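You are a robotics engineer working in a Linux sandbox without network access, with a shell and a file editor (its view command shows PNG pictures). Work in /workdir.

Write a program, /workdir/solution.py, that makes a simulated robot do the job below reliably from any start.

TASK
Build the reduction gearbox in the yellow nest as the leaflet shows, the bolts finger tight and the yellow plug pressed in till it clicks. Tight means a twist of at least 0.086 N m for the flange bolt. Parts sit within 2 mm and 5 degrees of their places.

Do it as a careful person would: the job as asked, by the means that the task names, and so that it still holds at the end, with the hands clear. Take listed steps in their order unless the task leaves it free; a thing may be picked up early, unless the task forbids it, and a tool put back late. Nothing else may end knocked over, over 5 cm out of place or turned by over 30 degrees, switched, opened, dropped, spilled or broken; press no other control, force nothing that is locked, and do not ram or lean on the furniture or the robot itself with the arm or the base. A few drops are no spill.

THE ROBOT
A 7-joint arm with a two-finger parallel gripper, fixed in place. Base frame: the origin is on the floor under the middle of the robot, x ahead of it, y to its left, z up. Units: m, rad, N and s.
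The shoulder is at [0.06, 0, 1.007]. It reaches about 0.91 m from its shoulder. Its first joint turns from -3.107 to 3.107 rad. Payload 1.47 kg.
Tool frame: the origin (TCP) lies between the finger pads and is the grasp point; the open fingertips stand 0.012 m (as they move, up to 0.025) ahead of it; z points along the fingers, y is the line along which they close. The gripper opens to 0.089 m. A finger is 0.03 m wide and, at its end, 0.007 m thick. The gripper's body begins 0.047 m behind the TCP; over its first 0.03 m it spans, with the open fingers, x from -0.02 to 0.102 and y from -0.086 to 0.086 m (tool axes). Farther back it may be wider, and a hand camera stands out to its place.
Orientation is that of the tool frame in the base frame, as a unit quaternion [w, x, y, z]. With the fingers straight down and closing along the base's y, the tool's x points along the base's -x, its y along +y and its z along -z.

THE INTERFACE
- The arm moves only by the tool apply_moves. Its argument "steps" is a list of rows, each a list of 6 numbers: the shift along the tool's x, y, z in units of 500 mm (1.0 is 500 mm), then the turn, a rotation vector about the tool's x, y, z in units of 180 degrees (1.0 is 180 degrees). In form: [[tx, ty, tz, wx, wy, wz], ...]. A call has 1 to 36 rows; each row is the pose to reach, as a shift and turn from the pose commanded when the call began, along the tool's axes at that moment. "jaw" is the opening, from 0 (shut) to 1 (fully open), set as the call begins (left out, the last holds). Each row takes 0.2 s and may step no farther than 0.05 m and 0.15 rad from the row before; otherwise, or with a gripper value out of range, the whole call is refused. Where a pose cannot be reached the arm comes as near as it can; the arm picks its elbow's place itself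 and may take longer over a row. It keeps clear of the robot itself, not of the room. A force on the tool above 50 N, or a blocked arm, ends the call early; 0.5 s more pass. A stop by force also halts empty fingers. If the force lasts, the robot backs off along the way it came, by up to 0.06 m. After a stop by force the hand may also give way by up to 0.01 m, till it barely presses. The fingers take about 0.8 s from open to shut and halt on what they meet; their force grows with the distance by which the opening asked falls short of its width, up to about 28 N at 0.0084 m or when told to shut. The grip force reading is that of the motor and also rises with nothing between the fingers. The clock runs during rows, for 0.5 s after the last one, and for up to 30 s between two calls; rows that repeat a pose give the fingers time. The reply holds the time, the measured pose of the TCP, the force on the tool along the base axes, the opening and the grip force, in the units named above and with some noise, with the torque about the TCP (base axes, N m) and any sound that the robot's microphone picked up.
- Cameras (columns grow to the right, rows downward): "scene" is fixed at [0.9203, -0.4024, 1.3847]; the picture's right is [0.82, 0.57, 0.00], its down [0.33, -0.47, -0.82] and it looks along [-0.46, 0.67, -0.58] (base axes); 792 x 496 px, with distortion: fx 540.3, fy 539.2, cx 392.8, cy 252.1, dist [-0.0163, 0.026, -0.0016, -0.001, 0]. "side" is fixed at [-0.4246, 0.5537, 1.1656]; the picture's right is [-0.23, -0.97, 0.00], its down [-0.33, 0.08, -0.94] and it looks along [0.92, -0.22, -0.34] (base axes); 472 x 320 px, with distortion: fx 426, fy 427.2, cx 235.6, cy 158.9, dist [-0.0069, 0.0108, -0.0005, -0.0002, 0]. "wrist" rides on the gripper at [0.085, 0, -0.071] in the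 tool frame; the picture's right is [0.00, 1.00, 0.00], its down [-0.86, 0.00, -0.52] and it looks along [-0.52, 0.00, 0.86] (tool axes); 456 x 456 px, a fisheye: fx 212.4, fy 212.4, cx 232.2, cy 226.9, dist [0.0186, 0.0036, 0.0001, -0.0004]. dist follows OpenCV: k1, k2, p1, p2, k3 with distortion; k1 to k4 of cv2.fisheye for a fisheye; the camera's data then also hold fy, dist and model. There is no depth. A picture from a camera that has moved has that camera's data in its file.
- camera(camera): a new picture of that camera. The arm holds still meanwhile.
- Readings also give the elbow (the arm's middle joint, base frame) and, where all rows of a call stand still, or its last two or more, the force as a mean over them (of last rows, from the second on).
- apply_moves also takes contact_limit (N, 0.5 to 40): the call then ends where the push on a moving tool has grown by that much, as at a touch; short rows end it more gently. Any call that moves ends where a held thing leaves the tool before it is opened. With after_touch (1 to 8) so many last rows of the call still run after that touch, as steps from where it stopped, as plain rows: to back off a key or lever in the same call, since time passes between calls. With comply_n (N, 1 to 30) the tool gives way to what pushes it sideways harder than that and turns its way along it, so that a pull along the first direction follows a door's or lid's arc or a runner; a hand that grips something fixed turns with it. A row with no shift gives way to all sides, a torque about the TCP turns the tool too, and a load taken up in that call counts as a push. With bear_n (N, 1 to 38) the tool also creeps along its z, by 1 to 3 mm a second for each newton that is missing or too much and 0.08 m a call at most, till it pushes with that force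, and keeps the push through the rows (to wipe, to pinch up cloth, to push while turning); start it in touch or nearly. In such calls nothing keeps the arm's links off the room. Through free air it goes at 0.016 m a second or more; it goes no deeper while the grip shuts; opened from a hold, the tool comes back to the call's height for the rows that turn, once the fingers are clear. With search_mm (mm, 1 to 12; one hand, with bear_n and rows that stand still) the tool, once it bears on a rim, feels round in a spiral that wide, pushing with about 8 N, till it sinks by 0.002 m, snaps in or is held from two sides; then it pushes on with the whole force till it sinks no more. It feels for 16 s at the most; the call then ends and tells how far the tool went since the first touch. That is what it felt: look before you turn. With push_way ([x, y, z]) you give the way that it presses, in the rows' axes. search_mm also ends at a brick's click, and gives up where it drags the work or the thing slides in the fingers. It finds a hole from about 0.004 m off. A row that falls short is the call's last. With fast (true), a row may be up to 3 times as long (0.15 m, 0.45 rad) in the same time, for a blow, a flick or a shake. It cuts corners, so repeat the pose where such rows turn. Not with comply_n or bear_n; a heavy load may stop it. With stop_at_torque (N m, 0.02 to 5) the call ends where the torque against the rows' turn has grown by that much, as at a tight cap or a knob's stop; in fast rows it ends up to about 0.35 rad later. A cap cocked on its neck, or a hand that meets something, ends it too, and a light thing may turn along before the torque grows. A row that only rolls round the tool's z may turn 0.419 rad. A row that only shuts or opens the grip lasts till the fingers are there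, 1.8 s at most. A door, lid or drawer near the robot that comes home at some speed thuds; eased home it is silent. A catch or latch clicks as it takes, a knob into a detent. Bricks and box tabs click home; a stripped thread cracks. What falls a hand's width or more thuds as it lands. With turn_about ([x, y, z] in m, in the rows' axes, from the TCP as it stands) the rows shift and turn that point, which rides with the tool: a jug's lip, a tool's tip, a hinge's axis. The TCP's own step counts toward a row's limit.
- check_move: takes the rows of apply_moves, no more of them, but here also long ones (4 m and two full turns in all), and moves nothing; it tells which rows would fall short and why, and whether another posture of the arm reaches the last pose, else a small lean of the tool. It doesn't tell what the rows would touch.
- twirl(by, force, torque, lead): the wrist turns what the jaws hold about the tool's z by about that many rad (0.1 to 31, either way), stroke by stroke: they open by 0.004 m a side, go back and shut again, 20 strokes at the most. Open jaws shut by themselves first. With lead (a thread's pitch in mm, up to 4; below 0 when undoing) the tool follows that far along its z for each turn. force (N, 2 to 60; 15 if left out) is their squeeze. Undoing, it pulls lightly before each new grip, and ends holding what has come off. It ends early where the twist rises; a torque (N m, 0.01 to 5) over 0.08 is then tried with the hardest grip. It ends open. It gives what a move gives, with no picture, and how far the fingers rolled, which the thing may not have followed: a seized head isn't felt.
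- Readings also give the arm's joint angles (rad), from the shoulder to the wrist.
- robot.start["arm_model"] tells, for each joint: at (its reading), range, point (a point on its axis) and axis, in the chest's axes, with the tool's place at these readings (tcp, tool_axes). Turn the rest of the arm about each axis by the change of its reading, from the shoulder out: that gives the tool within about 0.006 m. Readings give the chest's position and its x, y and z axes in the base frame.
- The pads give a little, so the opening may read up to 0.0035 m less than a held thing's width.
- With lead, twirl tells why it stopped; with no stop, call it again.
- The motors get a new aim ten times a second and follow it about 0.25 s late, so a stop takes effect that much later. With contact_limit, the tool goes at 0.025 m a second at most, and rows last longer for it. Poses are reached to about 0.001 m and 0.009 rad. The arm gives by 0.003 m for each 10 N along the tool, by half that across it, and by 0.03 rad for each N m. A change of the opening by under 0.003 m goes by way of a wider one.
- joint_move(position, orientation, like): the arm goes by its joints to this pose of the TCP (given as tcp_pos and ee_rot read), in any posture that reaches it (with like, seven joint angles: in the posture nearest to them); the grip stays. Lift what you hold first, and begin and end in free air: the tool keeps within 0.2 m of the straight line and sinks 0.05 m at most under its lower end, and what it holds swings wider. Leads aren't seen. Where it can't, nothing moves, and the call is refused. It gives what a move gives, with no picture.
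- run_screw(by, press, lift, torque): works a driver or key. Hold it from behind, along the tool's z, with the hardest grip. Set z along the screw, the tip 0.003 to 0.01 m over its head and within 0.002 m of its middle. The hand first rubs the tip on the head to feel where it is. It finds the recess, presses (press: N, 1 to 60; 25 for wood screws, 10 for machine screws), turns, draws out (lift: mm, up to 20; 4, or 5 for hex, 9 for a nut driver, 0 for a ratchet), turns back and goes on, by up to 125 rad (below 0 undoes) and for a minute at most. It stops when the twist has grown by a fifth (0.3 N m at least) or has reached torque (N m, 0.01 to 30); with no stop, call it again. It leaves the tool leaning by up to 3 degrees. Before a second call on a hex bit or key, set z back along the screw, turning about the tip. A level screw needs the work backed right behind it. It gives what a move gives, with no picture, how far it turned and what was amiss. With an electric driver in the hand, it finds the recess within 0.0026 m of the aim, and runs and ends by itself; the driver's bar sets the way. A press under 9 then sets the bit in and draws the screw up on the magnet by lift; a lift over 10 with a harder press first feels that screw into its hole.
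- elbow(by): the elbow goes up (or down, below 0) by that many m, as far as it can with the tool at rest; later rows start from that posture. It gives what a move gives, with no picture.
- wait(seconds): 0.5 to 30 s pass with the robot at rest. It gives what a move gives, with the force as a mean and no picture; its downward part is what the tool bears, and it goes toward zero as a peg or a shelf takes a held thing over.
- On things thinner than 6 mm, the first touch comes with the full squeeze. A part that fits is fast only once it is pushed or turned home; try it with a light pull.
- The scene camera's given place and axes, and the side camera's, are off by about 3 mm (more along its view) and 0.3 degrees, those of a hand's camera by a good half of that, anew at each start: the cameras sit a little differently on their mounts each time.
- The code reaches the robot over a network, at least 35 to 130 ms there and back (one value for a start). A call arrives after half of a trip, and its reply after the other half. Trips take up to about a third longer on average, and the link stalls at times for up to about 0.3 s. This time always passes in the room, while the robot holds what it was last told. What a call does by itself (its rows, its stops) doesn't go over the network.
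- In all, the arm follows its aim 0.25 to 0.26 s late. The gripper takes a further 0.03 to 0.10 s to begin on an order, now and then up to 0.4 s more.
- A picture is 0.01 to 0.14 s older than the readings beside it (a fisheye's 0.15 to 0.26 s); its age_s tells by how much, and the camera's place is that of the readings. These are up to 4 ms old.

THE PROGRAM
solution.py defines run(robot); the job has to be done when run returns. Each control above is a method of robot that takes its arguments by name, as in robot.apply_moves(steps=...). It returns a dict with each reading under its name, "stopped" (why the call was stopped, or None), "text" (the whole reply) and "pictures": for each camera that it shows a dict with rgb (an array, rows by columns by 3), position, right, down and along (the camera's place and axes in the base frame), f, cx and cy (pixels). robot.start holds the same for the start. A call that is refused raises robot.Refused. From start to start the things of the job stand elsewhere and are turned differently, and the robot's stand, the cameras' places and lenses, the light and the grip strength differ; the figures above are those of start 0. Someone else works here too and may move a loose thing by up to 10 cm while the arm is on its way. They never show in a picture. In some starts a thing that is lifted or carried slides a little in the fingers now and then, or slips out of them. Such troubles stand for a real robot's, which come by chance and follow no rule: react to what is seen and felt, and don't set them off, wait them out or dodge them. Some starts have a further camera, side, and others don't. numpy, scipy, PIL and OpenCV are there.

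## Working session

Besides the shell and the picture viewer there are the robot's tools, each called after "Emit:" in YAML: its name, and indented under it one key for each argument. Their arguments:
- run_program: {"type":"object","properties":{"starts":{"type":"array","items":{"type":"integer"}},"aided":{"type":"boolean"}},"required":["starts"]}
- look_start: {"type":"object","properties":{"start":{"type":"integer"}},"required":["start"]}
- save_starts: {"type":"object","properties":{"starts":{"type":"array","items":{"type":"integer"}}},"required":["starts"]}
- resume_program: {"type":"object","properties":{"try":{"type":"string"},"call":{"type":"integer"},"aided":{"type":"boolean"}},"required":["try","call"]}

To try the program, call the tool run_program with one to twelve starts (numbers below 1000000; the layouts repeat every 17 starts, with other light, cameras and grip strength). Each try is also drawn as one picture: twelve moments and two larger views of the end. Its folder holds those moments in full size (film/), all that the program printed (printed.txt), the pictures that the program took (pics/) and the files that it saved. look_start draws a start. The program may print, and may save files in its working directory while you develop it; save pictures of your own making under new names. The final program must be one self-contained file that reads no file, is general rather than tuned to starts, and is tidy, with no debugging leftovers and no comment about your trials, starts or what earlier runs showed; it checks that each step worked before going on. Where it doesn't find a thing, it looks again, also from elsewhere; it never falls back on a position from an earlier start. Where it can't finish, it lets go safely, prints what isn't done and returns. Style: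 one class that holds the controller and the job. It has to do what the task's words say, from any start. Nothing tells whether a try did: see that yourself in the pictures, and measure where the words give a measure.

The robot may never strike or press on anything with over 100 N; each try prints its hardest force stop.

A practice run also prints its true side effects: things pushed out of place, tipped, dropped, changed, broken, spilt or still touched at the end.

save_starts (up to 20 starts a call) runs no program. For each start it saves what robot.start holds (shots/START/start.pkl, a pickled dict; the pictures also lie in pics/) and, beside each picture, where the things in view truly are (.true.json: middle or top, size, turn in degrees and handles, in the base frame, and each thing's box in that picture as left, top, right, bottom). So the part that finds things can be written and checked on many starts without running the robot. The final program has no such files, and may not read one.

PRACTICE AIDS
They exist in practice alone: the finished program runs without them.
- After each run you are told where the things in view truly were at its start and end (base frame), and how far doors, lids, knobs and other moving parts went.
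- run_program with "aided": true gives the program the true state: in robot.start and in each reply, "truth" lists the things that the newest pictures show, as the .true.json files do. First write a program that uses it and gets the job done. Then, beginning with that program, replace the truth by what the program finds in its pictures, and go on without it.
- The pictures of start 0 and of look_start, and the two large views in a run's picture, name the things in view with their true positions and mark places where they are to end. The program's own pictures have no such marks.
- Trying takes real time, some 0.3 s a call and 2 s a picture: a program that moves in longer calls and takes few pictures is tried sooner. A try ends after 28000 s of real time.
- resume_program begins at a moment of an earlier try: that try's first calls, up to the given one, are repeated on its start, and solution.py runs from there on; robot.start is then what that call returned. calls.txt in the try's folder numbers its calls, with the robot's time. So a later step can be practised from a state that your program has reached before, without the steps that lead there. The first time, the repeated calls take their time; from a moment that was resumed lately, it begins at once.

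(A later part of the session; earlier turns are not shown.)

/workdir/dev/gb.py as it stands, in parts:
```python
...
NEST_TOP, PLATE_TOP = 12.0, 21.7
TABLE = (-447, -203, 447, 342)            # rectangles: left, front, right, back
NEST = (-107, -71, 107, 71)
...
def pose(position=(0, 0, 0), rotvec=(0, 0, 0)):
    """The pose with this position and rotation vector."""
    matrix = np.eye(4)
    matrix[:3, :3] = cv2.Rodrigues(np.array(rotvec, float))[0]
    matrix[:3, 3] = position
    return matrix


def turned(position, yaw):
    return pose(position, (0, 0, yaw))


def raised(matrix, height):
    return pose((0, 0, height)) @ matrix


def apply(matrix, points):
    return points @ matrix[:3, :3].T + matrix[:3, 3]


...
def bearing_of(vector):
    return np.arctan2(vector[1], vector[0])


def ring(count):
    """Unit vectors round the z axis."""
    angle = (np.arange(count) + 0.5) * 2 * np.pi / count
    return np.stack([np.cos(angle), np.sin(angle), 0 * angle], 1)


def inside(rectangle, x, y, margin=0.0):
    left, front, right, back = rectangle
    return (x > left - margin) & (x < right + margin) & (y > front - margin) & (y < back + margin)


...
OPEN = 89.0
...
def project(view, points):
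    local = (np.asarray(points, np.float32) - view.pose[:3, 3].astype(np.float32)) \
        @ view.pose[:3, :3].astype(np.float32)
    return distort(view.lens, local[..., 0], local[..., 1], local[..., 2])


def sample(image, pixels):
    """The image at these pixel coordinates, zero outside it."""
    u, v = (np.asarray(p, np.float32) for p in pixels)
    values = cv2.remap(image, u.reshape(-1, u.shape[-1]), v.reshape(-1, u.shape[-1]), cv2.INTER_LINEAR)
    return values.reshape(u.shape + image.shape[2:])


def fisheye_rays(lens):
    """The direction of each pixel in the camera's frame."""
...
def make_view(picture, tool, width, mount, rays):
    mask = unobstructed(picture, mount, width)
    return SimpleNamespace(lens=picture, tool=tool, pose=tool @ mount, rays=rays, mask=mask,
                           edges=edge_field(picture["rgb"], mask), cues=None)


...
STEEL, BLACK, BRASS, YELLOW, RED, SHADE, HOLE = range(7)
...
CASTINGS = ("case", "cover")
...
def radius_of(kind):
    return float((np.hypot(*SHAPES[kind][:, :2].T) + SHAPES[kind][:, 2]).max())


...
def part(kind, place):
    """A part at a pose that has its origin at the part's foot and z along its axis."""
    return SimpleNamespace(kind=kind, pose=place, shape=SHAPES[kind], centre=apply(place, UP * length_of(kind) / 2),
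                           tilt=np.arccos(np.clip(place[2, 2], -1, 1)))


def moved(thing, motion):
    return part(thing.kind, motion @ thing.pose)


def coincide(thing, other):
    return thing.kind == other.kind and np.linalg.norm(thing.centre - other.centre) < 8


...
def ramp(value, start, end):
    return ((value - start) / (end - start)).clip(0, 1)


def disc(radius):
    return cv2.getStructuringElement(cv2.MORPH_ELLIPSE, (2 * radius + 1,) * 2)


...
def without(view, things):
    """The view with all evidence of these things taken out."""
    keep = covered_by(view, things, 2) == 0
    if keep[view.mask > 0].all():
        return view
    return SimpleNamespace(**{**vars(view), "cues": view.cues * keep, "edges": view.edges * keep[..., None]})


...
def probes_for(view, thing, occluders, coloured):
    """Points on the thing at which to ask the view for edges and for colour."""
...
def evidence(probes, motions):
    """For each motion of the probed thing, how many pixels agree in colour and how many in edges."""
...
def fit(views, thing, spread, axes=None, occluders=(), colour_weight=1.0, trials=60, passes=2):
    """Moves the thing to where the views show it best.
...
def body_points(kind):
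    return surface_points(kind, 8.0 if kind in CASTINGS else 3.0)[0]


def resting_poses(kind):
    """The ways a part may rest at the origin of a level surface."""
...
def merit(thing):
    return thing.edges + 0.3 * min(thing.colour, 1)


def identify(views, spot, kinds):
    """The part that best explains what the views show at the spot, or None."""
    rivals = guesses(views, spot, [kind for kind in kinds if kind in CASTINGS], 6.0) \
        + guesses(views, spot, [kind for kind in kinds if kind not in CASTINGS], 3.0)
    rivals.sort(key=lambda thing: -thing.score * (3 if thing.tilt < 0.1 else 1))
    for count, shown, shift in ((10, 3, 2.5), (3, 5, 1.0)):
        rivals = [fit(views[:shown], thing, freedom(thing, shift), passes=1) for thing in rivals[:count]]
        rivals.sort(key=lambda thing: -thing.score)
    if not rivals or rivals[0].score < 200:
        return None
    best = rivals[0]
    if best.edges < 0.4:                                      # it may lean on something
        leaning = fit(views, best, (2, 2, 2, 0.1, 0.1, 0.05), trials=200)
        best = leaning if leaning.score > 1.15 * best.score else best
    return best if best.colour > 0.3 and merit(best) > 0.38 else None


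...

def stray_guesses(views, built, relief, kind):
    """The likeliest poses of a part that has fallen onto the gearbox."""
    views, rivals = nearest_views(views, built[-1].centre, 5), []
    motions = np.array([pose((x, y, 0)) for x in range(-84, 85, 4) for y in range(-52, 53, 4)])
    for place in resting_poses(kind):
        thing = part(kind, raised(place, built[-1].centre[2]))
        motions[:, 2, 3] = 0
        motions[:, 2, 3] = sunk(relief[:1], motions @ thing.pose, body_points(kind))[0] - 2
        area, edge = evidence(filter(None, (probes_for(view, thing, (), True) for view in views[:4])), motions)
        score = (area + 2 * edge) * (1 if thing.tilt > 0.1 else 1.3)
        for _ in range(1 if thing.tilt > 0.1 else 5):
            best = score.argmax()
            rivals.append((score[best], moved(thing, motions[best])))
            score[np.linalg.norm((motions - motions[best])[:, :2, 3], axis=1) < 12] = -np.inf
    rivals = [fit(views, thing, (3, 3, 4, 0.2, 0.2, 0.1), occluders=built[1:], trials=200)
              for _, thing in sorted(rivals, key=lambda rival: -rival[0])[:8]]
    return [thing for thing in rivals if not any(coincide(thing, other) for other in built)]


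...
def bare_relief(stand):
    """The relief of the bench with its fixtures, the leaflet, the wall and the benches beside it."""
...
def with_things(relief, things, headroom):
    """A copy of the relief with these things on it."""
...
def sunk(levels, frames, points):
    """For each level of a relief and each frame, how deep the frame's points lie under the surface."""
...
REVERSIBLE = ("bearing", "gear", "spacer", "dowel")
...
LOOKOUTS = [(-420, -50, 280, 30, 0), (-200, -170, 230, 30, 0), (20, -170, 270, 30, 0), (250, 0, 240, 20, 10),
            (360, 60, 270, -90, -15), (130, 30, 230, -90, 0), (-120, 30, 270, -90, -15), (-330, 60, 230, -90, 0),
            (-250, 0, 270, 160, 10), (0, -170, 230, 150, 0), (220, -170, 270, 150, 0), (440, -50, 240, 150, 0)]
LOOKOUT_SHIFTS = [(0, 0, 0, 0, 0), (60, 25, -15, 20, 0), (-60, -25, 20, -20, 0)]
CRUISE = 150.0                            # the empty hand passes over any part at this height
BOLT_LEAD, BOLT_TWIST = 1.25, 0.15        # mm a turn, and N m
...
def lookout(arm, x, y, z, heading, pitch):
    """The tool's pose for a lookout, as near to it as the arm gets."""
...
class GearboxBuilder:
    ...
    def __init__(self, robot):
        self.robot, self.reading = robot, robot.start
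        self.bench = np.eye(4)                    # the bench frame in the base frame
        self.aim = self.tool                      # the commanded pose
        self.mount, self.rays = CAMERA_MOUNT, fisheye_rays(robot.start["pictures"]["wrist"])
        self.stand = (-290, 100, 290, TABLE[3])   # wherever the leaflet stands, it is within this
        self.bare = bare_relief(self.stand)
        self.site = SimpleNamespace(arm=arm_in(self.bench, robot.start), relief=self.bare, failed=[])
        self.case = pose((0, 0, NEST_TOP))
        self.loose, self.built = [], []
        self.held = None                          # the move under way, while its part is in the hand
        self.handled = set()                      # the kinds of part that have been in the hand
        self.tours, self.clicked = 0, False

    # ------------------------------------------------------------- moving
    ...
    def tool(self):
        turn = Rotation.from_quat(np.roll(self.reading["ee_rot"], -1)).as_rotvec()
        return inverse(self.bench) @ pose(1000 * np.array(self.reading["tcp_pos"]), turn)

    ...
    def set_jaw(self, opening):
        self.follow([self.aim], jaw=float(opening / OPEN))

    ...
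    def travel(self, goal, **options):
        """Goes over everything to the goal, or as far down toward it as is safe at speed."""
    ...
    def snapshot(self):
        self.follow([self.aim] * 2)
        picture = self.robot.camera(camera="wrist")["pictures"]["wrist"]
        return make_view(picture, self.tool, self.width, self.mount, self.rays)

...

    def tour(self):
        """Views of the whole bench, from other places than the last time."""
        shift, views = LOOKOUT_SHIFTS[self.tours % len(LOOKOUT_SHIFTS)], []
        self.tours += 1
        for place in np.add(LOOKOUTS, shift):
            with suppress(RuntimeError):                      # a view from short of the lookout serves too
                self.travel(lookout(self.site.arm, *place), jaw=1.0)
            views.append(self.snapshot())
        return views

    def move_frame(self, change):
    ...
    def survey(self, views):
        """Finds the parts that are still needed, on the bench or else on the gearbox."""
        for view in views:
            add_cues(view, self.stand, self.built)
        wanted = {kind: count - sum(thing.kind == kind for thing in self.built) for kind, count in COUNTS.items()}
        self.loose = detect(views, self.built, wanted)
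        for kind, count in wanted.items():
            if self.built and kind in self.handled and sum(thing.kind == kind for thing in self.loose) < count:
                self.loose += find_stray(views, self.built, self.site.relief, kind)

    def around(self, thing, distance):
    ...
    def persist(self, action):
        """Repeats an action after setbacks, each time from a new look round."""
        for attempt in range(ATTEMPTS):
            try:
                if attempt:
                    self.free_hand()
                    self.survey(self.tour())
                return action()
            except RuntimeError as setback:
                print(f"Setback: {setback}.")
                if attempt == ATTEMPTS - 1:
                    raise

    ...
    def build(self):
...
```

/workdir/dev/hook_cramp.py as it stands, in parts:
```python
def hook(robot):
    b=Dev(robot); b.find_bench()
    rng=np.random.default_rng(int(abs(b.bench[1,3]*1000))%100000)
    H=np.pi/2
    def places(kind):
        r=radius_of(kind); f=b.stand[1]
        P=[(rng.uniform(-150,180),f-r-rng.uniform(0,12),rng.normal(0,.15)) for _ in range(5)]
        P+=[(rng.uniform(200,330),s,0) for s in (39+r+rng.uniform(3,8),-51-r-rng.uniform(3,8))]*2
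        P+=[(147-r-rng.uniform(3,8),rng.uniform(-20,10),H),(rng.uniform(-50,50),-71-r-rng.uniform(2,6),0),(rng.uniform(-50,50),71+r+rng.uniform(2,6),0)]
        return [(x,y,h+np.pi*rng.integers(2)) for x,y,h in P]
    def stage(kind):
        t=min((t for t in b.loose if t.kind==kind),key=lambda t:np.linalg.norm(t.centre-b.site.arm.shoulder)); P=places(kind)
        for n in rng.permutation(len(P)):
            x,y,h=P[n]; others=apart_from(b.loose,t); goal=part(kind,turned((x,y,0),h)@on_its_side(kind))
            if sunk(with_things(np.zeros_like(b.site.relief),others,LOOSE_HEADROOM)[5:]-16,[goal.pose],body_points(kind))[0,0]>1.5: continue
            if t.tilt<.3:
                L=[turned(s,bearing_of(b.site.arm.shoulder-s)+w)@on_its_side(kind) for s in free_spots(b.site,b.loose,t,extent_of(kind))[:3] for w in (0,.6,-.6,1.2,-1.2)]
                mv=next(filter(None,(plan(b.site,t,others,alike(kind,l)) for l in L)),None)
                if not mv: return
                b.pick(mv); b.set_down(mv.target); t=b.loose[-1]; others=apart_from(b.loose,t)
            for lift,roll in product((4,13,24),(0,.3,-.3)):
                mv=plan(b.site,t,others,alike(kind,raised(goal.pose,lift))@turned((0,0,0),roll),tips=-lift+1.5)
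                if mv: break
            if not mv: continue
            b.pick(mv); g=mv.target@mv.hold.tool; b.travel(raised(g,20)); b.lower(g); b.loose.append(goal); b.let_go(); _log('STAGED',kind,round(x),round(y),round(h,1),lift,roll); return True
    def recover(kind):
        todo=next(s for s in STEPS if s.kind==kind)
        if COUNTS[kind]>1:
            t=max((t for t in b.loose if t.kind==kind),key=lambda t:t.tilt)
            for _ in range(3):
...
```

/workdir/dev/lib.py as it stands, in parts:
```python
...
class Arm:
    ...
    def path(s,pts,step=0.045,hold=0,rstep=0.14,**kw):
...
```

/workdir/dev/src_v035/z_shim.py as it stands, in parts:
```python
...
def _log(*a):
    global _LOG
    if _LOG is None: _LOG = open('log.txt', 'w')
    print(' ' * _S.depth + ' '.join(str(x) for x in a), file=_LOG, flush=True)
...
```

```bash
cd /workdir; python3 - <<'E'
p='src/c_vision.py'; s=open(p).read()
i=s.index('def stray_guesses')
s=s[:i]+'''def changes(before, after):
    """The later of two views from one place, with only what has changed in between as its evidence."""
    directions, eye = after.rays @ after.pose[:3, :3].T, after.pose[:3, 3]
    ground = eye + directions * (NEST_TOP + 20 - eye[2]) / np.minimum(directions[..., 2:], -1e-3)
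    pixels = project(before, ground)
    rated = (sample(before.mask, pixels) * after.mask > 0) & inside(NEST, ground[..., 0], ground[..., 1], 45)
    old, new = (np.log(cv2.GaussianBlur(rgb.astype(np.float32), (0, 0), 0.7) + 20)
                for rgb in (sample(before.lens["rgb"], pixels), after.lens["rgb"]))
    new -= np.median((new - old)[rated], 0) if rated.any() else 0
    difference = np.max([np.maximum(one - cv2.dilate(other, disc(1)), cv2.erode(other, disc(1)) - one).max(2)
                         for one, other in ((old, new), (new, old))], 0)
    changed = ramp(difference, 0.04, 0.12) * rated
    cue = (1.25 * changed - 0.25) * rated
    return SimpleNamespace(**{**vars(after), "cues": np.stack([cue] * HOLE + [0 * cue, cue]).astype(np.float32),
                              "edges": after.edges * np.dstack([cv2.dilate(changed, disc(2))] * 2 + [rated])
                              .astype(np.float32)})


def attitudes(kind):
    """Turns that cover the ways a fallen part may lie."""
    if kind in CASTINGS:
        return resting_poses(kind)
    tilts = np.radians(range(0, 91 if kind in REVERSIBLE else 181, 15))
    return [turned((0, 0, 0), bearing_of(way)) @ pose(rotvec=(0, tilt, 0))
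            for tilt in tilts for way in ring(max(1, round(24 * np.sin(tilt))))]


def stray_guesses(views, built, relief, kind):
    """The likeliest poses of a part that has fallen onto the nest or the gearbox, from views of the changes."""
    x, y, z = np.meshgrid(np.arange(-120, 121, 3.0), np.arange(-84, 85, 3.0), np.arange(NEST_TOP + 4, 130, 4.0))
    points = np.stack([x, y, z], -1).astype(np.float32)
    strength = 0.0
    for view in views:
        size = 0.6 * radius_of(kind) * view.lens["f"] / (view.pose[2, 3] - 40)
        strength = strength + sample(cv2.GaussianBlur(view.cues[-1].clip(0), (0, 0), size), project(view, points))
    points, strength = points.reshape(-1, 3), strength.ravel()
    likely = points[np.argsort(-strength)[:4000]]
    rivals = []
    for attitude in attitudes(kind):
        thing = part(kind, attitude)
        thing = moved(thing, pose(likely[0] - thing.centre))
        motions = np.tile(np.eye(4), (len(likely), 1, 1))
        motions[:, :3, 3] = likely - likely[0]
        body = apply(thing.pose, body_points(kind)[::5])
        motions = motions[(sunk(relief[:1], motions, body)[0] > -4)
                          & (motions[:, 2, 3] + body[:, 2].min() > NEST_TOP - 4)][:300]
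        if len(motions):
            area, edge = evidence(filter(None, (probes_for(view, thing, (), True) for view in views)), motions)
            rivals.append(((area + 2 * edge).max(), moved(thing, motions[(area + 2 * edge).argmax()])))
    return [fit(views, thing, (3, 3, 4, 0.15, 0.15, 0.15), occluders=built[1:], trials=200)
            for _, thing in sorted(rivals, key=lambda rival: -rival[0])[:10]]


def find_stray(views, built, relief, kind):
    """A list of the part of this kind that has fallen onto the nest or the gearbox, if there is one."""
    guesses = sorted(stray_guesses(views, built, relief, kind), key=lambda thing: -thing.score)
    return [thing for thing in guesses if thing.edges > 0.25 and thing.colour > 0.25
            and not any(coincide(thing, other) for other in built)][:1]
'''
s=s.replace('''    return best if best.colour > 0.3 and merit(best) > 0.38 else None
''','''    least_merit = 0.38 if inside(TABLE, *best.centre[:2]) else 0.55            # other people's things lie beyond
    return best if best.colour > 0.3 and merit(best) > least_merit else None
''')
open(p,'w').write(s)
p='src/f_job.py'; s=open(p).read()
s=s.replace('''CRUISE = 150.0''','''NEST_LOOKOUTS = [(-45, -60, 230, 45, 0), (45, 60, 230, -135, 0)]
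CRUISE = 150.0''')
s=s.replace('''        self.tours, self.clicked = 0, False
''','''        self.earlier = []                         # views of the nest from before the step under way
        self.tours, self.clicked = 0, False
''')
s=s.replace('''    def tour(self):
        """Views of the whole bench, from other places than the last time."""
        shift, views = LOOKOUT_SHIFTS[self.tours % len(LOOKOUT_SHIFTS)], []
        self.tours += 1
        for place in np.add(LOOKOUTS, shift):
            with suppress(RuntimeError):                      # a view from short of the lookout serves too
                self.travel(lookout(self.site.arm, *place), jaw=1.0)
            views.append(self.snapshot())
        return views
''','''    def views_from(self, places):
        views = []
        for place in places:
            with suppress(RuntimeError):                      # a view from short of the lookout serves too
                self.travel(lookout(self.site.arm, *place), jaw=1.0)
            views.append(self.snapshot())
        return views

    def tour(self):
        """Views of the whole bench, from other places than the last time."""
        self.tours += 1
        return self.views_from(np.add(LOOKOUTS, LOOKOUT_SHIFTS[(self.tours - 1) % len(LOOKOUT_SHIFTS)]))
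''')
s=s.replace('''        for kind, count in wanted.items():
            if self.built and kind in self.handled and sum(thing.kind == kind for thing in self.loose) < count:
                self.loose += find_stray(views, self.built, self.site.relief, kind)
''','''        lost = [kind for kind in self.handled if sum(thing.kind == kind for thing in self.loose) < wanted[kind]]
        if lost:
            views = [without(changes(*pair), self.loose) for pair in zip(self.earlier, self.views_from(NEST_LOOKOUTS))]
            self.loose += find_stray(views, self.built, self.site.relief, lost[0])
''')
s=s.replace('''        for attempt in range(ATTEMPTS):
            try:''','''        self.earlier, self.handled = self.views_from(NEST_LOOKOUTS), set()
        for attempt in range(ATTEMPTS):
            try:''')
s=s.replace("# the kinds of part that have been in the hand","# the kinds of part that have been in the hand during this step")
open(p,'w').write(s)

# dev: data hook
open('dev/hook_drop2.py','w').write('''def hook(robot):
    global ATTEMPTS
    ATTEMPTS=5
    class B(Dev):
        def views_from(self,places):
            v=super().views_from(places)
            if len(v)==2: _log('NESTVIEWS',[w.n for w in self.earlier],[w.n for w in v],sorted(self.handled))
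            return v
        def survey(self,views):
            if self.earlier: self.views_from(NEST_LOOKOUTS)
            super().survey(views)
        def insert(self,todo,spin):
            if todo.kind!='case' and id(todo) not in seen and rng.random()<{'bearing':.4,'bolt':.8,'cover':.2}.get(todo.kind,.55):
                seen.add(id(todo)); target=self.case@spin; goal=target@self.held.hold.tool
                d=self.tool[:2,3]-goal[:2,3]; d=d/np.linalg.norm(d)*rng.uniform(3,65)+rng.normal(0,2,2); sh=pose((*d,0))
                depth=sunk(self.site.relief[-1:],[sh@target],body_points(todo.kind))[0,0]
                self.travel(sh@raised(goal,max(depth,0))); _log('DROP',todo.name,len(self.built),d)
                self.set_jaw(min(self.width+12,OPEN)); name,self.held=todo.kind,None; self.set_jaw(0)
                raise RuntimeError(f'the {name} was let go')
            seen.add(id(todo)); return super().insert(todo,spin)
    b=B(robot); seen=set(); rng=np.random.default_rng(int(robot.start['pictures']['scene']['rgb'].sum())); b.build()
''')
E
cp dev/hook_drop2.py dev/hook.py; ./build.sh dev; sed -n 1,40p dev/replay.py; python3 - <<'E'
import sys; sys.path.insert(0,'/workdir/dev')
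import pickle,cv2,glob,time,numpy as np
import gb as G
def load(run,n):
    d=pickle.load(open(f'{run}/views/{n}.pkl','rb')); lens=dict(d['lens'],rgb=cv2.imread(f'{run}/views/{n}.png')[...,::-1].copy())
    return G.make_view(lens,d['tool'],d['width'],d['mount'],G.fisheye_rays(lens)),d
run=glob.glob('/workdir/runs/031*start6')[0]
a,d=load(run,40); 
v=G.changes(a,a); built=[G.part(*t) for t in d['built']]
t=time.time(); print(G.find_stray([v,v],built,G.with_things(G.bare_relief(d['stand']),built,G.FIXED_HEADROOM),'bolt'),time.time()-t)
E
```

```text
from ds import *
from t34 import show
def load_run(name):
    d=glob.glob(f'/workdir/runs/{name}*')[0]
    fs=sorted(glob.glob(d+'/pics/*wrist.png'),key=lambda s:int(s.split('/')[-1].split('_')[0]))
    n=sum(l.split()[3]=='camera' for l in list(open(d+'/calls.txt'))[1:])
    def pic(f):
        p=json.load(open(f[:-4]+'.json')); p['rgb']=cv2.imread(f)[...,::-1].copy(); return p
    start={c:pic(f'{d}/pics/000_{c}.png') for c in ('scene','wrist')}
    return d,fs[1:],pic,start
def cam_pose(p):
    M=np.eye(4); M[:3,:3]=np.array([p['right'],p['down'],p['along']]).T; U,_,Vt=np.linalg.svd(M[:3,:3]); M[:3,:3]=U@Vt; M[:3,3]=np.array(p['position'])*1e3; return M
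def prepare(name,layout):
    d,fs,pic,start=load_run(name); rays=fisheye_rays(start['wrist'])
    F=find_nest(start['scene'])
    def view(i,F,m):
        p=pic(fs[i]); return make_view(p,inverse(F)@cam_pose(p)@inverse(CAMERA_MOUNT),OPEN,m,rays)
    V=[view(i,F,CAMERA_MOUNT) for i in range(12)]
    c,m,n=calibrate(V,CAMERA_MOUNT); F=F@c
    V=[view(i,F,m) for i in range(12)]; stand=find_leaflet(V)
    st=pickle.load(open(f'/workdir/shots/{layout}/start.pkl','rb'))
    bare=bare_relief(stand)
    return SimpleNamespace(view=lambda i:view(i,F,m),stand=stand,site=SimpleNamespace(arm=arm_in(F,st),relief=bare,bare=bare,failed=[]),n=len(fs),F=F)
if __name__=='__main__':
    R=prepare('026_start145',9); print(R.n,R.site.arm.shoulder)
    case=pose((0,0,12)); built=[part(s.kind,case@s.seat) for s in STEPS[:18]]
    R.site.relief=with_things(R.site.bare,built,FIXED_HEADROOM)
    for a in (63,75,87):
        V=[R.view(i) for i in range(a,a+12)]
        for v in V: add_cues(v,R.stand,built)
        wanted={k:c-sum(t.kind==k for t in built) for k,c in COUNTS.items()}
        L=detect(V,built,wanted)
        print(a,[(t.kind,t.centre.round(),t.pose[:3,2].round(2)) for t in L])
        mv,fin=next_move(R.site,L,STEPS[18],case@STEPS[18].seat); print(mv and show(R.site,mv),fin)
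        if a==63:
            pickle.dump([(t.kind,t.pose) for t in L],open('data/l145.pkl','wb'))
            mont([lab(crop(v,np.array([135,10,4.]),[t for t in L if t.kind=='bolt'],60,300),str(i)) for i,v in enumerate(V)],4,'v/m.png')
[] 5.142134666442871
```

Emit:
run_program:
  starts: [1,5,8,12]
  aided: true

```text
start 1: the program ran to its end; ended at 1849 s after 965 calls; force stops 0; side effects: none; picture: runs/036_start1/film.png
truly, at the start (base frame, m): lower reducer case middle [0.17, 0.419, 0.743], turned 94.0 degrees; reducer cover middle [0.238, 0.601, 0.757], turned -52.0 degrees; sealed ball bearing middle [0.413, 0.205, 0.736], turned -10.0 degrees; sealed ball bearing middle [0.408, 0.13, 0.736], turned 82.0 degrees; sealed ball bearing middle [0.555, 0.028, 0.736], turned -58.0 degrees; sealed ball bearing middle [0.265, 0.32, 0.736], turned -59.0 degrees; sealed ball bearing middle [0.344, 0.23, 0.736], turned -75.0 degrees; sealed ball bearing middle [0.505, 0.402, 0.736], turned 4.0 degrees; splined input shaft middle [0.377, 0.309, 0.786], turned 31.0 degrees; short layshaft middle [0.46, 0.107, 0.759], turned -84.0 degrees; plain drive shaft middle [0.611, 0.191, 0.784], turned -45.0 degrees; reducer gear middle [0.084, 0.57, 0.736], turned -10.0 degrees; reducer gear middle [0.204, 0.774, 0.736], turned -154.0 degrees; brass spacer tube middle [0.306, 0.514, 0.739], turned 133.0 degrees; black dowel middle [0.37, 0.398, 0.753], turned -166.0 degrees; black dowel middle [0.494, 0.061, 0.741], turned -144.0 degrees
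truly, at the end (base frame, m): lower reducer case middle [0.375, 0.403, 0.755], turned -45.0 degrees; reducer cover middle [0.238, 0.601, 0.757], turned -52.0 degrees; sealed ball bearing middle [0.413, 0.205, 0.736], turned -10.0 degrees; sealed ball bearing middle [0.348, 0.428, 0.762], turned -83.0 degrees; sealed ball bearing middle [0.446, 0.296, 0.736], turned 31.0 degrees; sealed ball bearing middle [0.4, 0.374, 0.762], turned 20.0 degrees; sealed ball bearing middle [0.375, 0.401, 0.762], turned 128.0 degrees; sealed ball bearing middle [0.505, 0.402, 0.736], turned 4.0 degrees; splined input shaft middle [0.466, 0.168, 0.774], turned 11.0 degrees; short layshaft middle [0.46, 0.107, 0.759], turned -84.0 degrees; plain drive shaft middle [0.401, 0.374, 0.8], turned -155.0 degrees; reducer gear middle [0.353, 0.405, 0.774], turned -45.0 degrees; reducer gear middle [0.204, 0.774, 0.736], turned -154.0 degrees; brass spacer tube middle [0.306, 0.514, 0.739], turned 133.0 degrees; black dowel middle [0.316, 0.288, 0.741], turned -171.0 degrees; black dowel middle [0.494, 0.061, 0.741], turned -144.0 degrees
Setback: the bearing was let go.
Setback: the bearing was let go.
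Setback: the bearing was let go.
Setback: the drive shaft was let go.
Setback: the drive shaft or a part near it is not where it was.
Setback: the gear was let go.
Setback: the gear or a part near it is not where it was.
Setback: the gear or a part near it is not where it was.
Setback: the gear or a part near it is not where it was.
Setback: the gear or a part near it is not where it was.
Giving up, because the gear or a part near it is not where it was. Not done: fit the drive shaft's gear, fit the spacer, fit the layshaft, fit the layshaft's gear, fit the input shaft, fit an upper bearing, fit an upper bearing, fit an upper bearing, fit a dowel, fit a dowel, fit the cover, fit a bolt, fit a bolt, fit a bolt, tighten a bolt, tighten a bolt, tighten a bolt, fit the plug.

start 5: the program ran to its end; ended at 1940 s after 1045 calls; force stops 0; side effects: none; picture: runs/036_start5/film.png
truly, at the start (base frame, m): lower reducer case middle [0.131, 0.497, 0.743], turned -41.0 degrees; reducer cover middle [0.216, 0.597, 0.757], turned -45.0 degrees; sealed ball bearing middle [0.211, 0.358, 0.736], turned 105.0 degrees; sealed ball bearing middle [0.266, 0.33, 0.736], turned 96.0 degrees; sealed ball bearing middle [0.566, 0.325, 0.736], turned -70.0 degrees; sealed ball bearing middle [0.572, 0.041, 0.736], turned -12.0 degrees; sealed ball bearing middle [0.47, 0.122, 0.736], turned 130.0 degrees; sealed ball bearing middle [0.351, 0.205, 0.736], turned -20.0 degrees; splined input shaft middle [0.322, 0.404, 0.786], turned 175.0 degrees; short layshaft middle [0.465, 0.459, 0.759], turned 61.0 degrees; plain drive shaft middle [0.611, 0.191, 0.784], turned -45.0 degrees; reducer gear middle [0.022, 0.576, 0.736], turned 131.0 degrees; reducer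 gear middle [0.092, 0.662, 0.736], turned -177.0 degrees; brass spacer tube middle [0.409, 0.131, 0.739], turned -135.0 degrees; black dowel middle [0.432, 0.392, 0.753], turned 92.0 degrees; black dowel middle [0.686, 0.233, 0.741], turned 120.0 degrees
truly, at the end (base frame, m): lower reducer case middle [0.374, 0.405, 0.755], turned -45.0 degrees; reducer cover middle [0.216, 0.597, 0.757], turned -45.0 degrees; sealed ball bearing middle [0.399, 0.376, 0.762], turned 172.0 degrees; sealed ball bearing middle [0.258, 0.323, 0.736], turned 96.0 degrees; sealed ball bearing middle [0.373, 0.403, 0.762], turned 30.0 degrees; sealed ball bearing middle [0.347, 0.429, 0.762], turned 114.0 degrees; sealed ball bearing middle [0.47, 0.122, 0.736], turned 130.0 degrees; sealed ball bearing middle [0.351, 0.205, 0.736], turned -20.0 degrees; splined input shaft middle [0.285, 0.348, 0.749], turned -49.0 degrees; short layshaft middle [0.373, 0.403, 0.785], turned 101.0 degrees; plain drive shaft middle [0.399, 0.377, 0.8], turned -164.0 degrees; reducer gear middle [0.399, 0.377, 0.777], turned 87.0 degrees; reducer gear middle [0.374, 0.402, 0.793], turned -159.0 degrees; brass spacer tube middle [0.399, 0.377, 0.792], turned 162.0 degrees; black dowel middle [0.621, 0.282, 0.741], turned 107.0 degrees; black dowel middle [0.686, 0.233, 0.741], turned 120.0 degrees
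Setback: the bearing was let go.
Setback: the drive shaft was let go.
Setback: the drive shaft or a part near it is not where it was.
Setback: the spacer was let go.
Setback: the gear could not be gripped.
Setback: the input shaft was let go.
Setback: the input shaft is not to be seen, or lies where it can't be taken.
Setback: the input shaft is not to be seen, or lies where it can't be taken.
Setback: the input shaft is not to be seen, or lies where it can't be taken.
Setback: the input shaft is not to be seen, or lies where it can't be taken.
Giving up, because the input shaft is not to be seen, or lies where it can't be taken. Not done: fit the input shaft, fit an upper bearing, fit an upper bearing, fit an upper bearing, fit a dowel, fit a dowel, fit the cover, fit a bolt, fit a bolt, fit a bolt, tighten a bolt, tighten a bolt, tighten a bolt, fit the plug.

start 8: the program ran to its end; ended at 1610 s after 889 calls; force stops 0; side effects: none; picture: runs/036_start8/film.png
truly, at the start (base frame, m): lower reducer case middle [0.094, 0.496, 0.743], turned -43.0 degrees; reducer cover middle [0.258, 0.625, 0.757], turned -46.0 degrees; sealed ball bearing middle [0.319, 0.331, 0.736], turned -47.0 degrees; sealed ball bearing middle [0.574, 0.095, 0.736], turned -109.0 degrees; sealed ball bearing middle [0.416, 0.172, 0.736], turned -73.0 degrees; sealed ball bearing middle [0.558, 0.336, 0.736], turned 88.0 degrees; sealed ball bearing middle [0.691, 0.255, 0.736], turned -151.0 degrees; sealed ball bearing middle [0.562, -0.005, 0.736], turned -51.0 degrees; splined input shaft middle [0.392, 0.335, 0.786], turned 131.0 degrees; short layshaft middle [0.406, 0.178, 0.771], turned -3.0 degrees; plain drive shaft middle [0.611, 0.191, 0.784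], turned -45.0 degrees; reducer gear middle [-0.004, 0.625, 0.736], turned -72.0 degrees; reducer gear middle [0.236, 0.783, 0.736], turned 71.0 degrees; brass spacer tube middle [0.163, 0.751, 0.739], turned 101.0 degrees; black dowel middle [0.19, 0.337, 0.741], turned 179.0 degrees; black dowel middle [0.546, 0.037, 0.741], turned 72.0 degrees
truly, at the end (base frame, m): lower reducer case middle [0.374, 0.402, 0.755], turned -45.0 degrees; reducer cover middle [0.258, 0.625, 0.757], turned -46.0 degrees; sealed ball bearing middle [0.319, 0.331, 0.736], turned -47.0 degrees; sealed ball bearing middle [0.574, 0.095, 0.736], turned -109.0 degrees; sealed ball bearing middle [0.416, 0.172, 0.736], turned -73.0 degrees; sealed ball bearing middle [0.374, 0.4, 0.762], turned -152.0 degrees; sealed ball bearing middle [0.347, 0.427, 0.762], turned -36.0 degrees; sealed ball bearing middle [0.4, 0.373, 0.762], turned 115.0 degrees; splined input shaft middle [0.331, 0.26, 0.774], turned 131.0 degrees; short layshaft middle [0.374, 0.4, 0.785], turned 102.0 degrees; plain drive shaft middle [0.4, 0.373, 0.8], turned -154.0 degrees; reducer gear middle [0.4, 0.373, 0.777], turned 163.0 degrees; reducer gear middle [0.37, 0.45, 0.766], turned 125.0 degrees; brass spacer tube middle [0.4, 0.373, 0.792], turned 41.0 degrees; black dowel middle [0.19, 0.337, 0.741], turned 179.0 degrees; black dowel middle [0.546, 0.037, 0.741], turned 72.0 degrees
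Setback: the drive shaft was let go.
Setback: the drive shaft is not to be seen, or lies where it can't be taken.
Setback: the drive shaft did not stay where it was put.
Setback: the drive shaft's gear does not sit right.
Setback: the gear was let go.
Setback: the layshaft's gear is not to be seen, or lies where it can't be taken.
Setback: the layshaft's gear is not to be seen, or lies where it can't be taken.
Setback: the layshaft's gear is not to be seen, or lies where it can't be taken.
Setback: the layshaft's gear is not to be seen, or lies where it can't be taken.
Giving up, because the layshaft's gear is not to be seen, or lies where it can't be taken. Not done: fit the layshaft's gear, fit the input shaft, fit an upper bearing, fit an upper bearing, fit an upper bearing, fit a dowel, fit a dowel, fit the cover, fit a bolt, fit a bolt, fit a bolt, tighten a bolt, tighten a bolt, tighten a bolt, fit the plug.

start 12: the program ran to its end; ended at 3650 s after 1845 calls; force stops 0; side effects: none; picture: runs/036_start12/film.png
truly, at the start (base frame, m): lower reducer case middle [0.09, 0.449, 0.743], turned -54.0 degrees; reducer cover middle [0.245, 0.708, 0.757], turned 60.0 degrees; sealed ball bearing middle [0.202, 0.256, 0.736], turned 120.0 degrees; sealed ball bearing middle [0.259, 0.294, 0.736], turned -12.0 degrees; sealed ball bearing middle [0.476, -0.002, 0.736], turned 103.0 degrees; sealed ball bearing middle [0.485, 0.355, 0.736], turned -112.0 degrees; sealed ball bearing middle [0.586, 0.017, 0.736], turned 12.0 degrees; sealed ball bearing middle [0.499, 0.075, 0.736], turned 100.0 degrees; splined input shaft middle [0.166, 0.324, 0.774], turned 119.0 degrees; short layshaft middle [0.299, 0.25, 0.742], turned 68.0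 degrees; plain drive shaft middle [0.576, 0.155, 0.784], turned -45.0 degrees; reducer gear middle [-0.055, 0.526, 0.736], turned -103.0 degrees; reducer gear middle [0.157, 0.591, 0.736], turned -4.0 degrees; brass spacer tube middle [0.297, 0.219, 0.739], turned -142.0 degrees; black dowel middle [0.414, 0.447, 0.741], turned 34.0 degrees; black dowel middle [0.313, 0.119, 0.741], turned -78.0 degrees
truly, at the end (base frame, m): lower reducer case middle [0.34, 0.368, 0.755], turned -45.0 degrees; reducer cover middle [0.245, 0.708, 0.757], turned 60.0 degrees; sealed ball bearing middle [0.366, 0.339, 0.762], turned -139.0 degrees; sealed ball bearing middle [0.339, 0.366, 0.762], turned 67.0 degrees; sealed ball bearing middle [0.494, 0.055, 0.736], turned 87.0 degrees; sealed ball bearing middle [0.485, 0.355, 0.736], turned -112.0 degrees; sealed ball bearing middle [0.586, 0.017, 0.736], turned 12.0 degrees; sealed ball bearing middle [0.313, 0.393, 0.762], turned -53.0 degrees; splined input shaft middle [0.166, 0.324, 0.774], turned 119.0 degrees; short layshaft middle [0.176, 0.443, 0.759], turned 87.0 degrees; plain drive shaft middle [0.366, 0.339, 0.8], turned 25.0 degrees; reducer gear middle [0.366, 0.339, 0.777], turned -70.0 degrees; reducer gear middle [0.328, 0.376, 0.774], turned 138.0 degrees; brass spacer tube middle [0.366, 0.339, 0.792], turned 149.0 degrees; black dowel middle [0.414, 0.447, 0.741], turned 34.0 degrees; black dowel middle [0.313, 0.119, 0.741], turned -78.0 degrees
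Setback: the bearing was let go.
Setback: a lower bearing can't be brought into a good position.
Setback: a lower bearing can't be brought into a good position.
Setback: the bearing slipped out of the fingers.
Setback: the gear was let go.
Setback: the spacer was let go.
Setback: the spacer did not stay where it was put.
Setback: the spacer does not go into its place.
Setback: the spacer does not go into its place.
Setback: the layshaft does not go into its place.
Setback: the layshaft does not go into its place.
Setback: the layshaft does not go into its place.
Setback: the layshaft does not go into its place.
Setback: the layshaft does not go into its place.
Giving up, because the layshaft does not go into its place. Not done: fit the layshaft, fit the layshaft's gear, fit the input shaft, fit an upper bearing, fit an upper bearing, fit an upper bearing, fit a dowel, fit a dowel, fit the cover, fit a bolt, fit a bolt, fit a bolt, tighten a bolt, tighten a bolt, tighten a bolt, fit the plug.
```

```bash
cd /workdir; cp dev/gb_v035.py solution.py; for s in 1 5 8 12; do echo == $s; python3 dev/drops.py 036_start$s 0 45 | cut -c1-190 | awk '!seen[$0]++'; grep -h NESTVIEWS runs/036_start$s/log.txt | sed 's/ *NESTVIEWS//' | tr '\n' ';' | cut -c1-1500; echo; done
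```

```text
== 1
200 DROP a lower bearing 1 [19. -12.]
298 P39 bolt[-33 81 0   tilt0 c1.05 e0.46; bearing[-16 -10 34  tilt4 c0.79 e0.47
 pick bearing[-16 -10 34] tilt4 -> [-37 0 58] h-0 lean0 = 4.14
 feel = -0.01
 pick bearing[100 -142 0 ] tilt0 -> [0 0 58] h-0 lean0
363 DROP a lower bearing 2 [34.5 -49.8]
462 P60 bolt[-34 80 0   tilt0 c1.14 e0.42; bearing[34 -57 12  tilt4 c0.92 e0.45
 pick bearing[34 -57 12] tilt4 -> [9 0 58] h-0 lean0 = -0.24
 pick bearing[391 -136 0 ] tilt0 -> [38 0 58] h-0 lean0
521 DROP a lower bearing 3 [58.7 -25.8]
607 P79 bolt[-34 80 0   tilt0 c1.16 e0.46
 pick bearing[-19 -133 0 ] tilt0 -> [38 0 58] h-0 lean0 = -0.00
 pick drive shaft[316 19 10 ] tilt0 -> [38 0 96] h-85 lean0
662 DROP the drive shaft 4 [26.3 1.8]
759 P100 bolt[-33 81 0   tilt0 c1.07 e0.46; drive shaft[48 2 40  tilt88 c0.90 e0.30
 pick drive shaft[48 2 40] tilt88 -> [-49 -113 78] h-40 lean65
 !! the drive shaft or a part near it is not where 
863 P117 bolt[-33 80 0   tilt0 c1.14 e0.43; drive shaft[48 0 46  tilt91 c0.90 e0.38
 pick drive shaft[48 0 46] tilt91 -> [-172 -120 68] h-120 lean65
 pick drive shaft[-159 -100 0 ] tilt0 -> [38 0 96] h-85 lean0 = 0.60
 pick gear[-324 -86 0 ] tilt0 -> [38 0 69] h-85 lean0
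943 DROP the drive shaft's gear 5 [-55.3 -13.4]
1039 P140 bolt[-33 81 0   tilt0 c1.14 e0.43; gear[-16 -13 36  tilt5 c0.90 e0.37
 pick gear[-16 -13 36] tilt5 -> [38 0 70] h-85 lean0
 !! the gear or a part near it is not where it was
1140 P157 bolt[-34 81 0   tilt0 c1.05 e0.46; gear[-14 -11 40  tilt12 c0.89 e0.38
 pick gear[-14 -11 40] tilt12 -> [38 0 69] h-85 lean0
1241 P174 bolt[-34 80 0   tilt0 c1.15 e0.43; gear[-15 -14 38  tilt12 c0.88 e0.41
 pick gear[-15 -14 38] tilt12 -> [38 3 70] h-85 lean0
1343 P191 bolt[-33 81 0   tilt0 c1.14 e0.43; gear[-17 -10 40  tilt16 c0.90 e0.32
 pick gear[-17 -10 40] tilt16 -> [38 0 69] h-85 lean0
 [] [13, 14] []; [13, 14] [21, 22] ['case', 'dowel', 'input shaft']; [21, 22] [36, 37] ['bearing']; [21, 22] [38, 39] ['bearing']; [21, 22] [42, 43] ['bearing']; [42, 43] [57, 58] ['bearing']; [42, 43] [59, 60] ['bearing']; [42, 43] [63, 64] ['bearing']; [63, 64] [78, 79] ['bearing']; [63, 64] [82, 83] ['bearing']; [82, 83] [97, 98] ['drive shaft']; [82, 83] [99, 100] ['drive shaft']; [82, 83] [114, 115] ['drive shaft']; [82, 83] [116, 117] ['drive shaft']; [82, 83] [122, 123] ['drive shaft']; [122, 123] [137, 138] ['gear']; [122, 123] [139, 140] ['gear']; [122, 123] [154, 155] ['gear']; [122, 123] [156, 157] ['gear']; [122, 123] [171, 172] ['gear']; [122, 123] [173, 174] ['gear']; [122, 123] [188, 189] ['gear']; [122, 123] [190, 191] ['gear'];

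== 5
195 DROP a lower bearing 1 [0.3 -1.7]
 feel = -0.11
 pick bearing[190 82 0 ] tilt0 -> [-0 0 58] h-0 lean0 = 0.40
 pick bearing[-84 -145 0 ] tilt0 -> [36 0 58] h-0 lean0
278 DROP a lower bearing 3 [-32.6 -36.6]
374 P47 bearing[5 -59 11  tilt10 c0.92 e0.51
 pick bearing[5 -59 11] tilt10 -> [39 0 58] h-0 lean0 = 4.46
 pick drive shaft[317 19 10 ] tilt0 -> [36 0 96] h-85 lean0
437 DROP the drive shaft 4 [15.4 3.2]
522 P66 -
 pick drive shaft[143 29 16] tilt91 -> [-159 -115 32] h-27 lean4
 !! the drive shaft or a part near it is not where 
614 P81 drive shaft[71 -18 23  tilt94 c0.61 e0.32
 pick drive shaft[71 -18 23] tilt94 -> [-109 -154 60] h-110 lean55
 pick drive shaft[-100 -130 0 ] tilt0 -> [36 0 96] h-85 lean0 = 0.50
 pick gear[-371 -126 0 ] tilt0 -> [36 0 69] h-85 lean0 = -0.10
 pick spacer[217 -165 0 ] tilt0 -> [36 0 82] h-85 lean0
740 DROP the spacer 6 [12.4 -13.7]
834 P108 spacer[72 -40 46  tilt89 c0.92 e0.47
 pick spacer[72 -40 46] tilt89 -> [-103 -110 31] h-80 lean35
 pick spacer[-100 -129 0 ] tilt0 -> [36 0 82] h-85 lean0 = -0.30
 pick layshaft[24 105 0 ] tilt0 -> [-1 0 84] h-5 lean0 = 0.40
 pick gear[-383 -15 0 ] tilt0 -> [-0 0 82] h-20 lean0
 !! the gear could not be gripped
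1031 P133 -
 pick gear[-388 -102 0 ] tilt0 -> [-0 0 82] h-20 lean0 = -0.10
 pick input shaft[50 -130 0 ] tilt0 -> [-38 0 98] h-30 lean0
1087 DROP the input shaft 9 [27. -39.2]
1177 P154 -
 !! the input shaft is not to be seen, or lies wher
1266 P170 -
1355 P186 -
1444 P202 -
 [] [13, 14] []; [13, 14] [21, 22] ['case', 'dowel', 'input shaft']; [21, 22] [25, 26] ['bearing']; [25, 26] [29, 30] ['bearing']; [29, 30] [44, 45] ['bearing']; [29, 30] [46, 47] ['bearing']; [29, 30] [50, 51] ['bearing']; [50, 51] [65, 66] ['drive shaft']; [50, 51] [80, 81] ['drive shaft']; [50, 51] [86, 87] ['drive shaft']; [86, 87] [90, 91] ['gear']; [90, 91] [105, 106] ['spacer']; [90, 91] [107, 108] ['spacer']; [90, 91] [113, 114] ['spacer']; [113, 114] [117, 118] ['layshaft']; [117, 118] [132, 133] []; [117, 118] [136, 137] ['gear']; [136, 137] [151, 152] ['input shaft']; [136, 137] [153, 154] ['input shaft']; [136, 137] [167, 168] ['input shaft']; [136, 137] [169, 170] ['input shaft']; [136, 137] [183, 184] ['input shaft']; [136, 137] [185, 186] ['input shaft']; [136, 137] [199, 200] ['input shaft']; [136, 137] [201, 202] ['input shaft'];

== 8
293 DROP the drive shaft 4 [31.1 5.9]
387 P49 bolt[111 58 0   tilt0 c0.77 e0.44
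 !! the drive shaft is not to be seen, or lies wher
481 P65 bolt[112 58 0   tilt0 c0.97 e0.50; drive shaft[79 9 21   tilt87 c0.93 e0.27
 pick drive shaft[79 9 21 ] tilt87 -> [-161 -112 29] h-24 lean4
 !! the drive shaft did not stay where it was put
589 P81 bolt[112 58 0   tilt0 c0.88 e0.49
 pick drive shaft[-228 -75 11] tilt94 -> [-220 -118 62 ] h-30 lean50
 pick drive shaft[-201 -129 0 ] tilt0 -> [37 0 96] h-85 lean0 = 0.40
 pick gear[-424 -109 0 ] tilt0 -> [37 0 69] h-85 lean0
666 DROP the drive shaft's gear 5 [-5.2 0.8]
 feel = -4.62
 !! the drive shaft's gear does not sit right
776 P105 bolt[111 58 0   tilt0 c0.80 e0.46; gear[-16 11 40  tilt2 c0.93 e0.37
 pick gear[-16 11 40] tilt2 -> [37 0 69] h-85 lean0 = 0.97
 pick spacer[-395 97 0 ] tilt0 -> [38 -2 87] h-115 lean20 = -0.20
 pick layshaft[180 -135 12 ] tilt0 -> [0 -0 84] h-6 lean0 = 0.40
 pick gear[-367 172 0 ] tilt0 -> [0 -0 87] h-10 lean30
914 DROP the layshaft's gear 8 [-26.1 15.3]
993 P132 gear[-38 24 26  tilt29 c0.83 e0.17; bolt[112 57 0   tilt0 c1.01 e0.53
 !! the layshaft's gear is not to be seen, or lies 
1073 P146 gear[-35 23 30  tilt41 c1.15 e0.16; bolt[112 58 0   tilt0 c0.88 e0.50
1153 P160 gear[-36 24 29  tilt39 c1.19 e0.26; bolt[112 58 0   tilt0 c0.79 e0.46
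1232 P174 gear[-32 25 30  tilt45 c0.97 e0.16; bolt[112 57 0   tilt0 c0.99 e0.51
 [] [13, 14] []; [13, 14] [19, 20] ['case', 'input shaft']; [19, 20] [23, 24] ['bearing']; [23, 24] [27, 28] ['bearing']; [27, 28] [31, 32] ['bearing']; [31, 32] [46, 47] ['drive shaft']; [31, 32] [48, 49] ['drive shaft']; [31, 32] [62, 63] ['drive shaft']; [31, 32] [64, 65] ['drive shaft']; [31, 32] [80, 81] ['drive shaft']; [31, 32] [86, 87] ['drive shaft']; [86, 87] [102, 103] ['gear']; [86, 87] [104, 105] ['gear']; [86, 87] [108, 109] ['gear']; [108, 109] [112, 113] ['spacer']; [112, 113] [116, 117] ['layshaft']; [116, 117] [131, 132] ['gear']; [116, 117] [145, 146] ['gear']; [116, 117] [159, 160] ['gear']; [116, 117] [173, 174] ['gear'];

== 12
142 DROP a lower bearing 1 [15.6 -4.3]
242 P35 bearing[-20 -5 30  tilt16 c0.95 e0.37
 pick bearing[-18 -174 0 ] tilt0 -> [-170 -60 26] h-60 lean0
 pick layshaft[27 -120 14] tilt96 -> [-346 -67 36] h-156 lean6
 pick bearing[-5 -107 0 ] tilt0 -> [-230 -110 26] h-50 lean0
 pick bearing[357 -162 0 ] tilt0 -> [250 -110 26] h-120 lean0
 pick bearing[250 -110 0 ] tilt0 -> [330 -110 26] h-130 lean0
 pick bearing[330 -110 0] tilt0 -> [250 -110 26] h-120 lean0
 pick bearing[250 -110 0] tilt0 -> [330 -110 26] h-130 lean0
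 pick bearing[329 -110 0 ] tilt0 -> [250 -110 26] h-120 lean0
 pick bearing[249 -109 0 ] tilt0 -> [330 -110 26] h-130 lean0
 pick bearing[330 -109 0 ] tilt0 -> [250 -110 26] h-120 lean0
 !! a lower bearing can't be brought into a good po
592 P71 bearing[-19 -3 28  tilt9 c0.94 e0.36
 pick bearing[329 -109 0 ] tilt0 -> [250 -110 26] h-120 lean0
 pick bearing[250 -109 0 ] tilt0 -> [330 -110 26] h-130 lean0
937 P107 bearing[-20 -3 32  tilt3 c0.95 e0.40
 pick bearing[-20 -3 32] tilt3 -> [-37 0 59] h-0 lean0 = 3.48
 feel = -0.01
 pick bearing[-230 -109 0 ] tilt0 -> [0 0 58] h-0 lean0
 !! the bearing slipped out of the fingers
1086 P126 -
 pick bearing[-228 -109 0 ] tilt0 -> [0 0 58] h-0 lean0 = 0.60
 pick bearing[-169 -60 0 ] tilt0 -> [38 -0 58] h-0 lean0 = -0.10
 pick drive shaft[316 19 10 ] tilt0 -> [38 -0 96] h-86 lean0 = 0.00
 pick gear[-287 30 0 ] tilt0 -> [38 -1 69] h-86 lean0
1222 DROP the drive shaft's gear 5 [-15.8 0.7]
1319 P155 gear[-1 2 34  tilt17 c0.92 e0.34
 pick gear[-390 -165 0 ] tilt0 -> [38 -1 69] h-26 lean0 = 1.19
 pick spacer[74 -133 0 ] tilt0 -> [36 0 82] h-85 lean0
1375 DROP the spacer 6 [2.2 -19.7]
1458 P174 -
 pick bearing[250 -111 0 ] tilt0 -> [330 -110 26] h-130 lean0
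 pick spacer[219 -72 10] tilt90 -> [-179 -21 36] h-131 lean10
 !! the spacer did not stay where it was put
1591 P192 -
 [] [13, 14] []; [13, 14] [17, 18] ['case']; [17, 18] [32, 33] ['bearing']; [17, 18] [34, 35] ['bearing']; [17, 18] [68, 69] ['bearing', 'layshaft']; [17, 18] [70, 71] ['bearing', 'layshaft']; [17, 18] [104, 105] ['bearing', 'layshaft']; [17, 18] [106, 107] ['bearing', 'layshaft']; [17, 18] [110, 111] ['bearing', 'layshaft']; [110, 111] [125, 126] ['bearing']; [110, 111] [129, 130] ['bearing']; [129, 130] [133, 134] ['bearing']; [133, 134] [137, 138] ['drive shaft']; [137, 138] [152, 153] ['gear']; [137, 138] [154, 155] ['gear']; [137, 138] [158, 159] ['gear']; [158, 159] [173, 174] ['spacer']; [158, 159] [191, 192] ['bearing', 'spacer']; [158, 159] [212, 213] ['bearing', 'spacer']; [158, 159] [233, 234] ['bearing', 'spacer']; [158, 159] [237, 238] ['bearing', 'spacer']; [237, 238] [258, 259] ['layshaft']; [237, 238] [277, 278] ['layshaft']; [237, 238] [296, 297] ['layshaft']; [237, 238] [315, 316] ['layshaft'];
```

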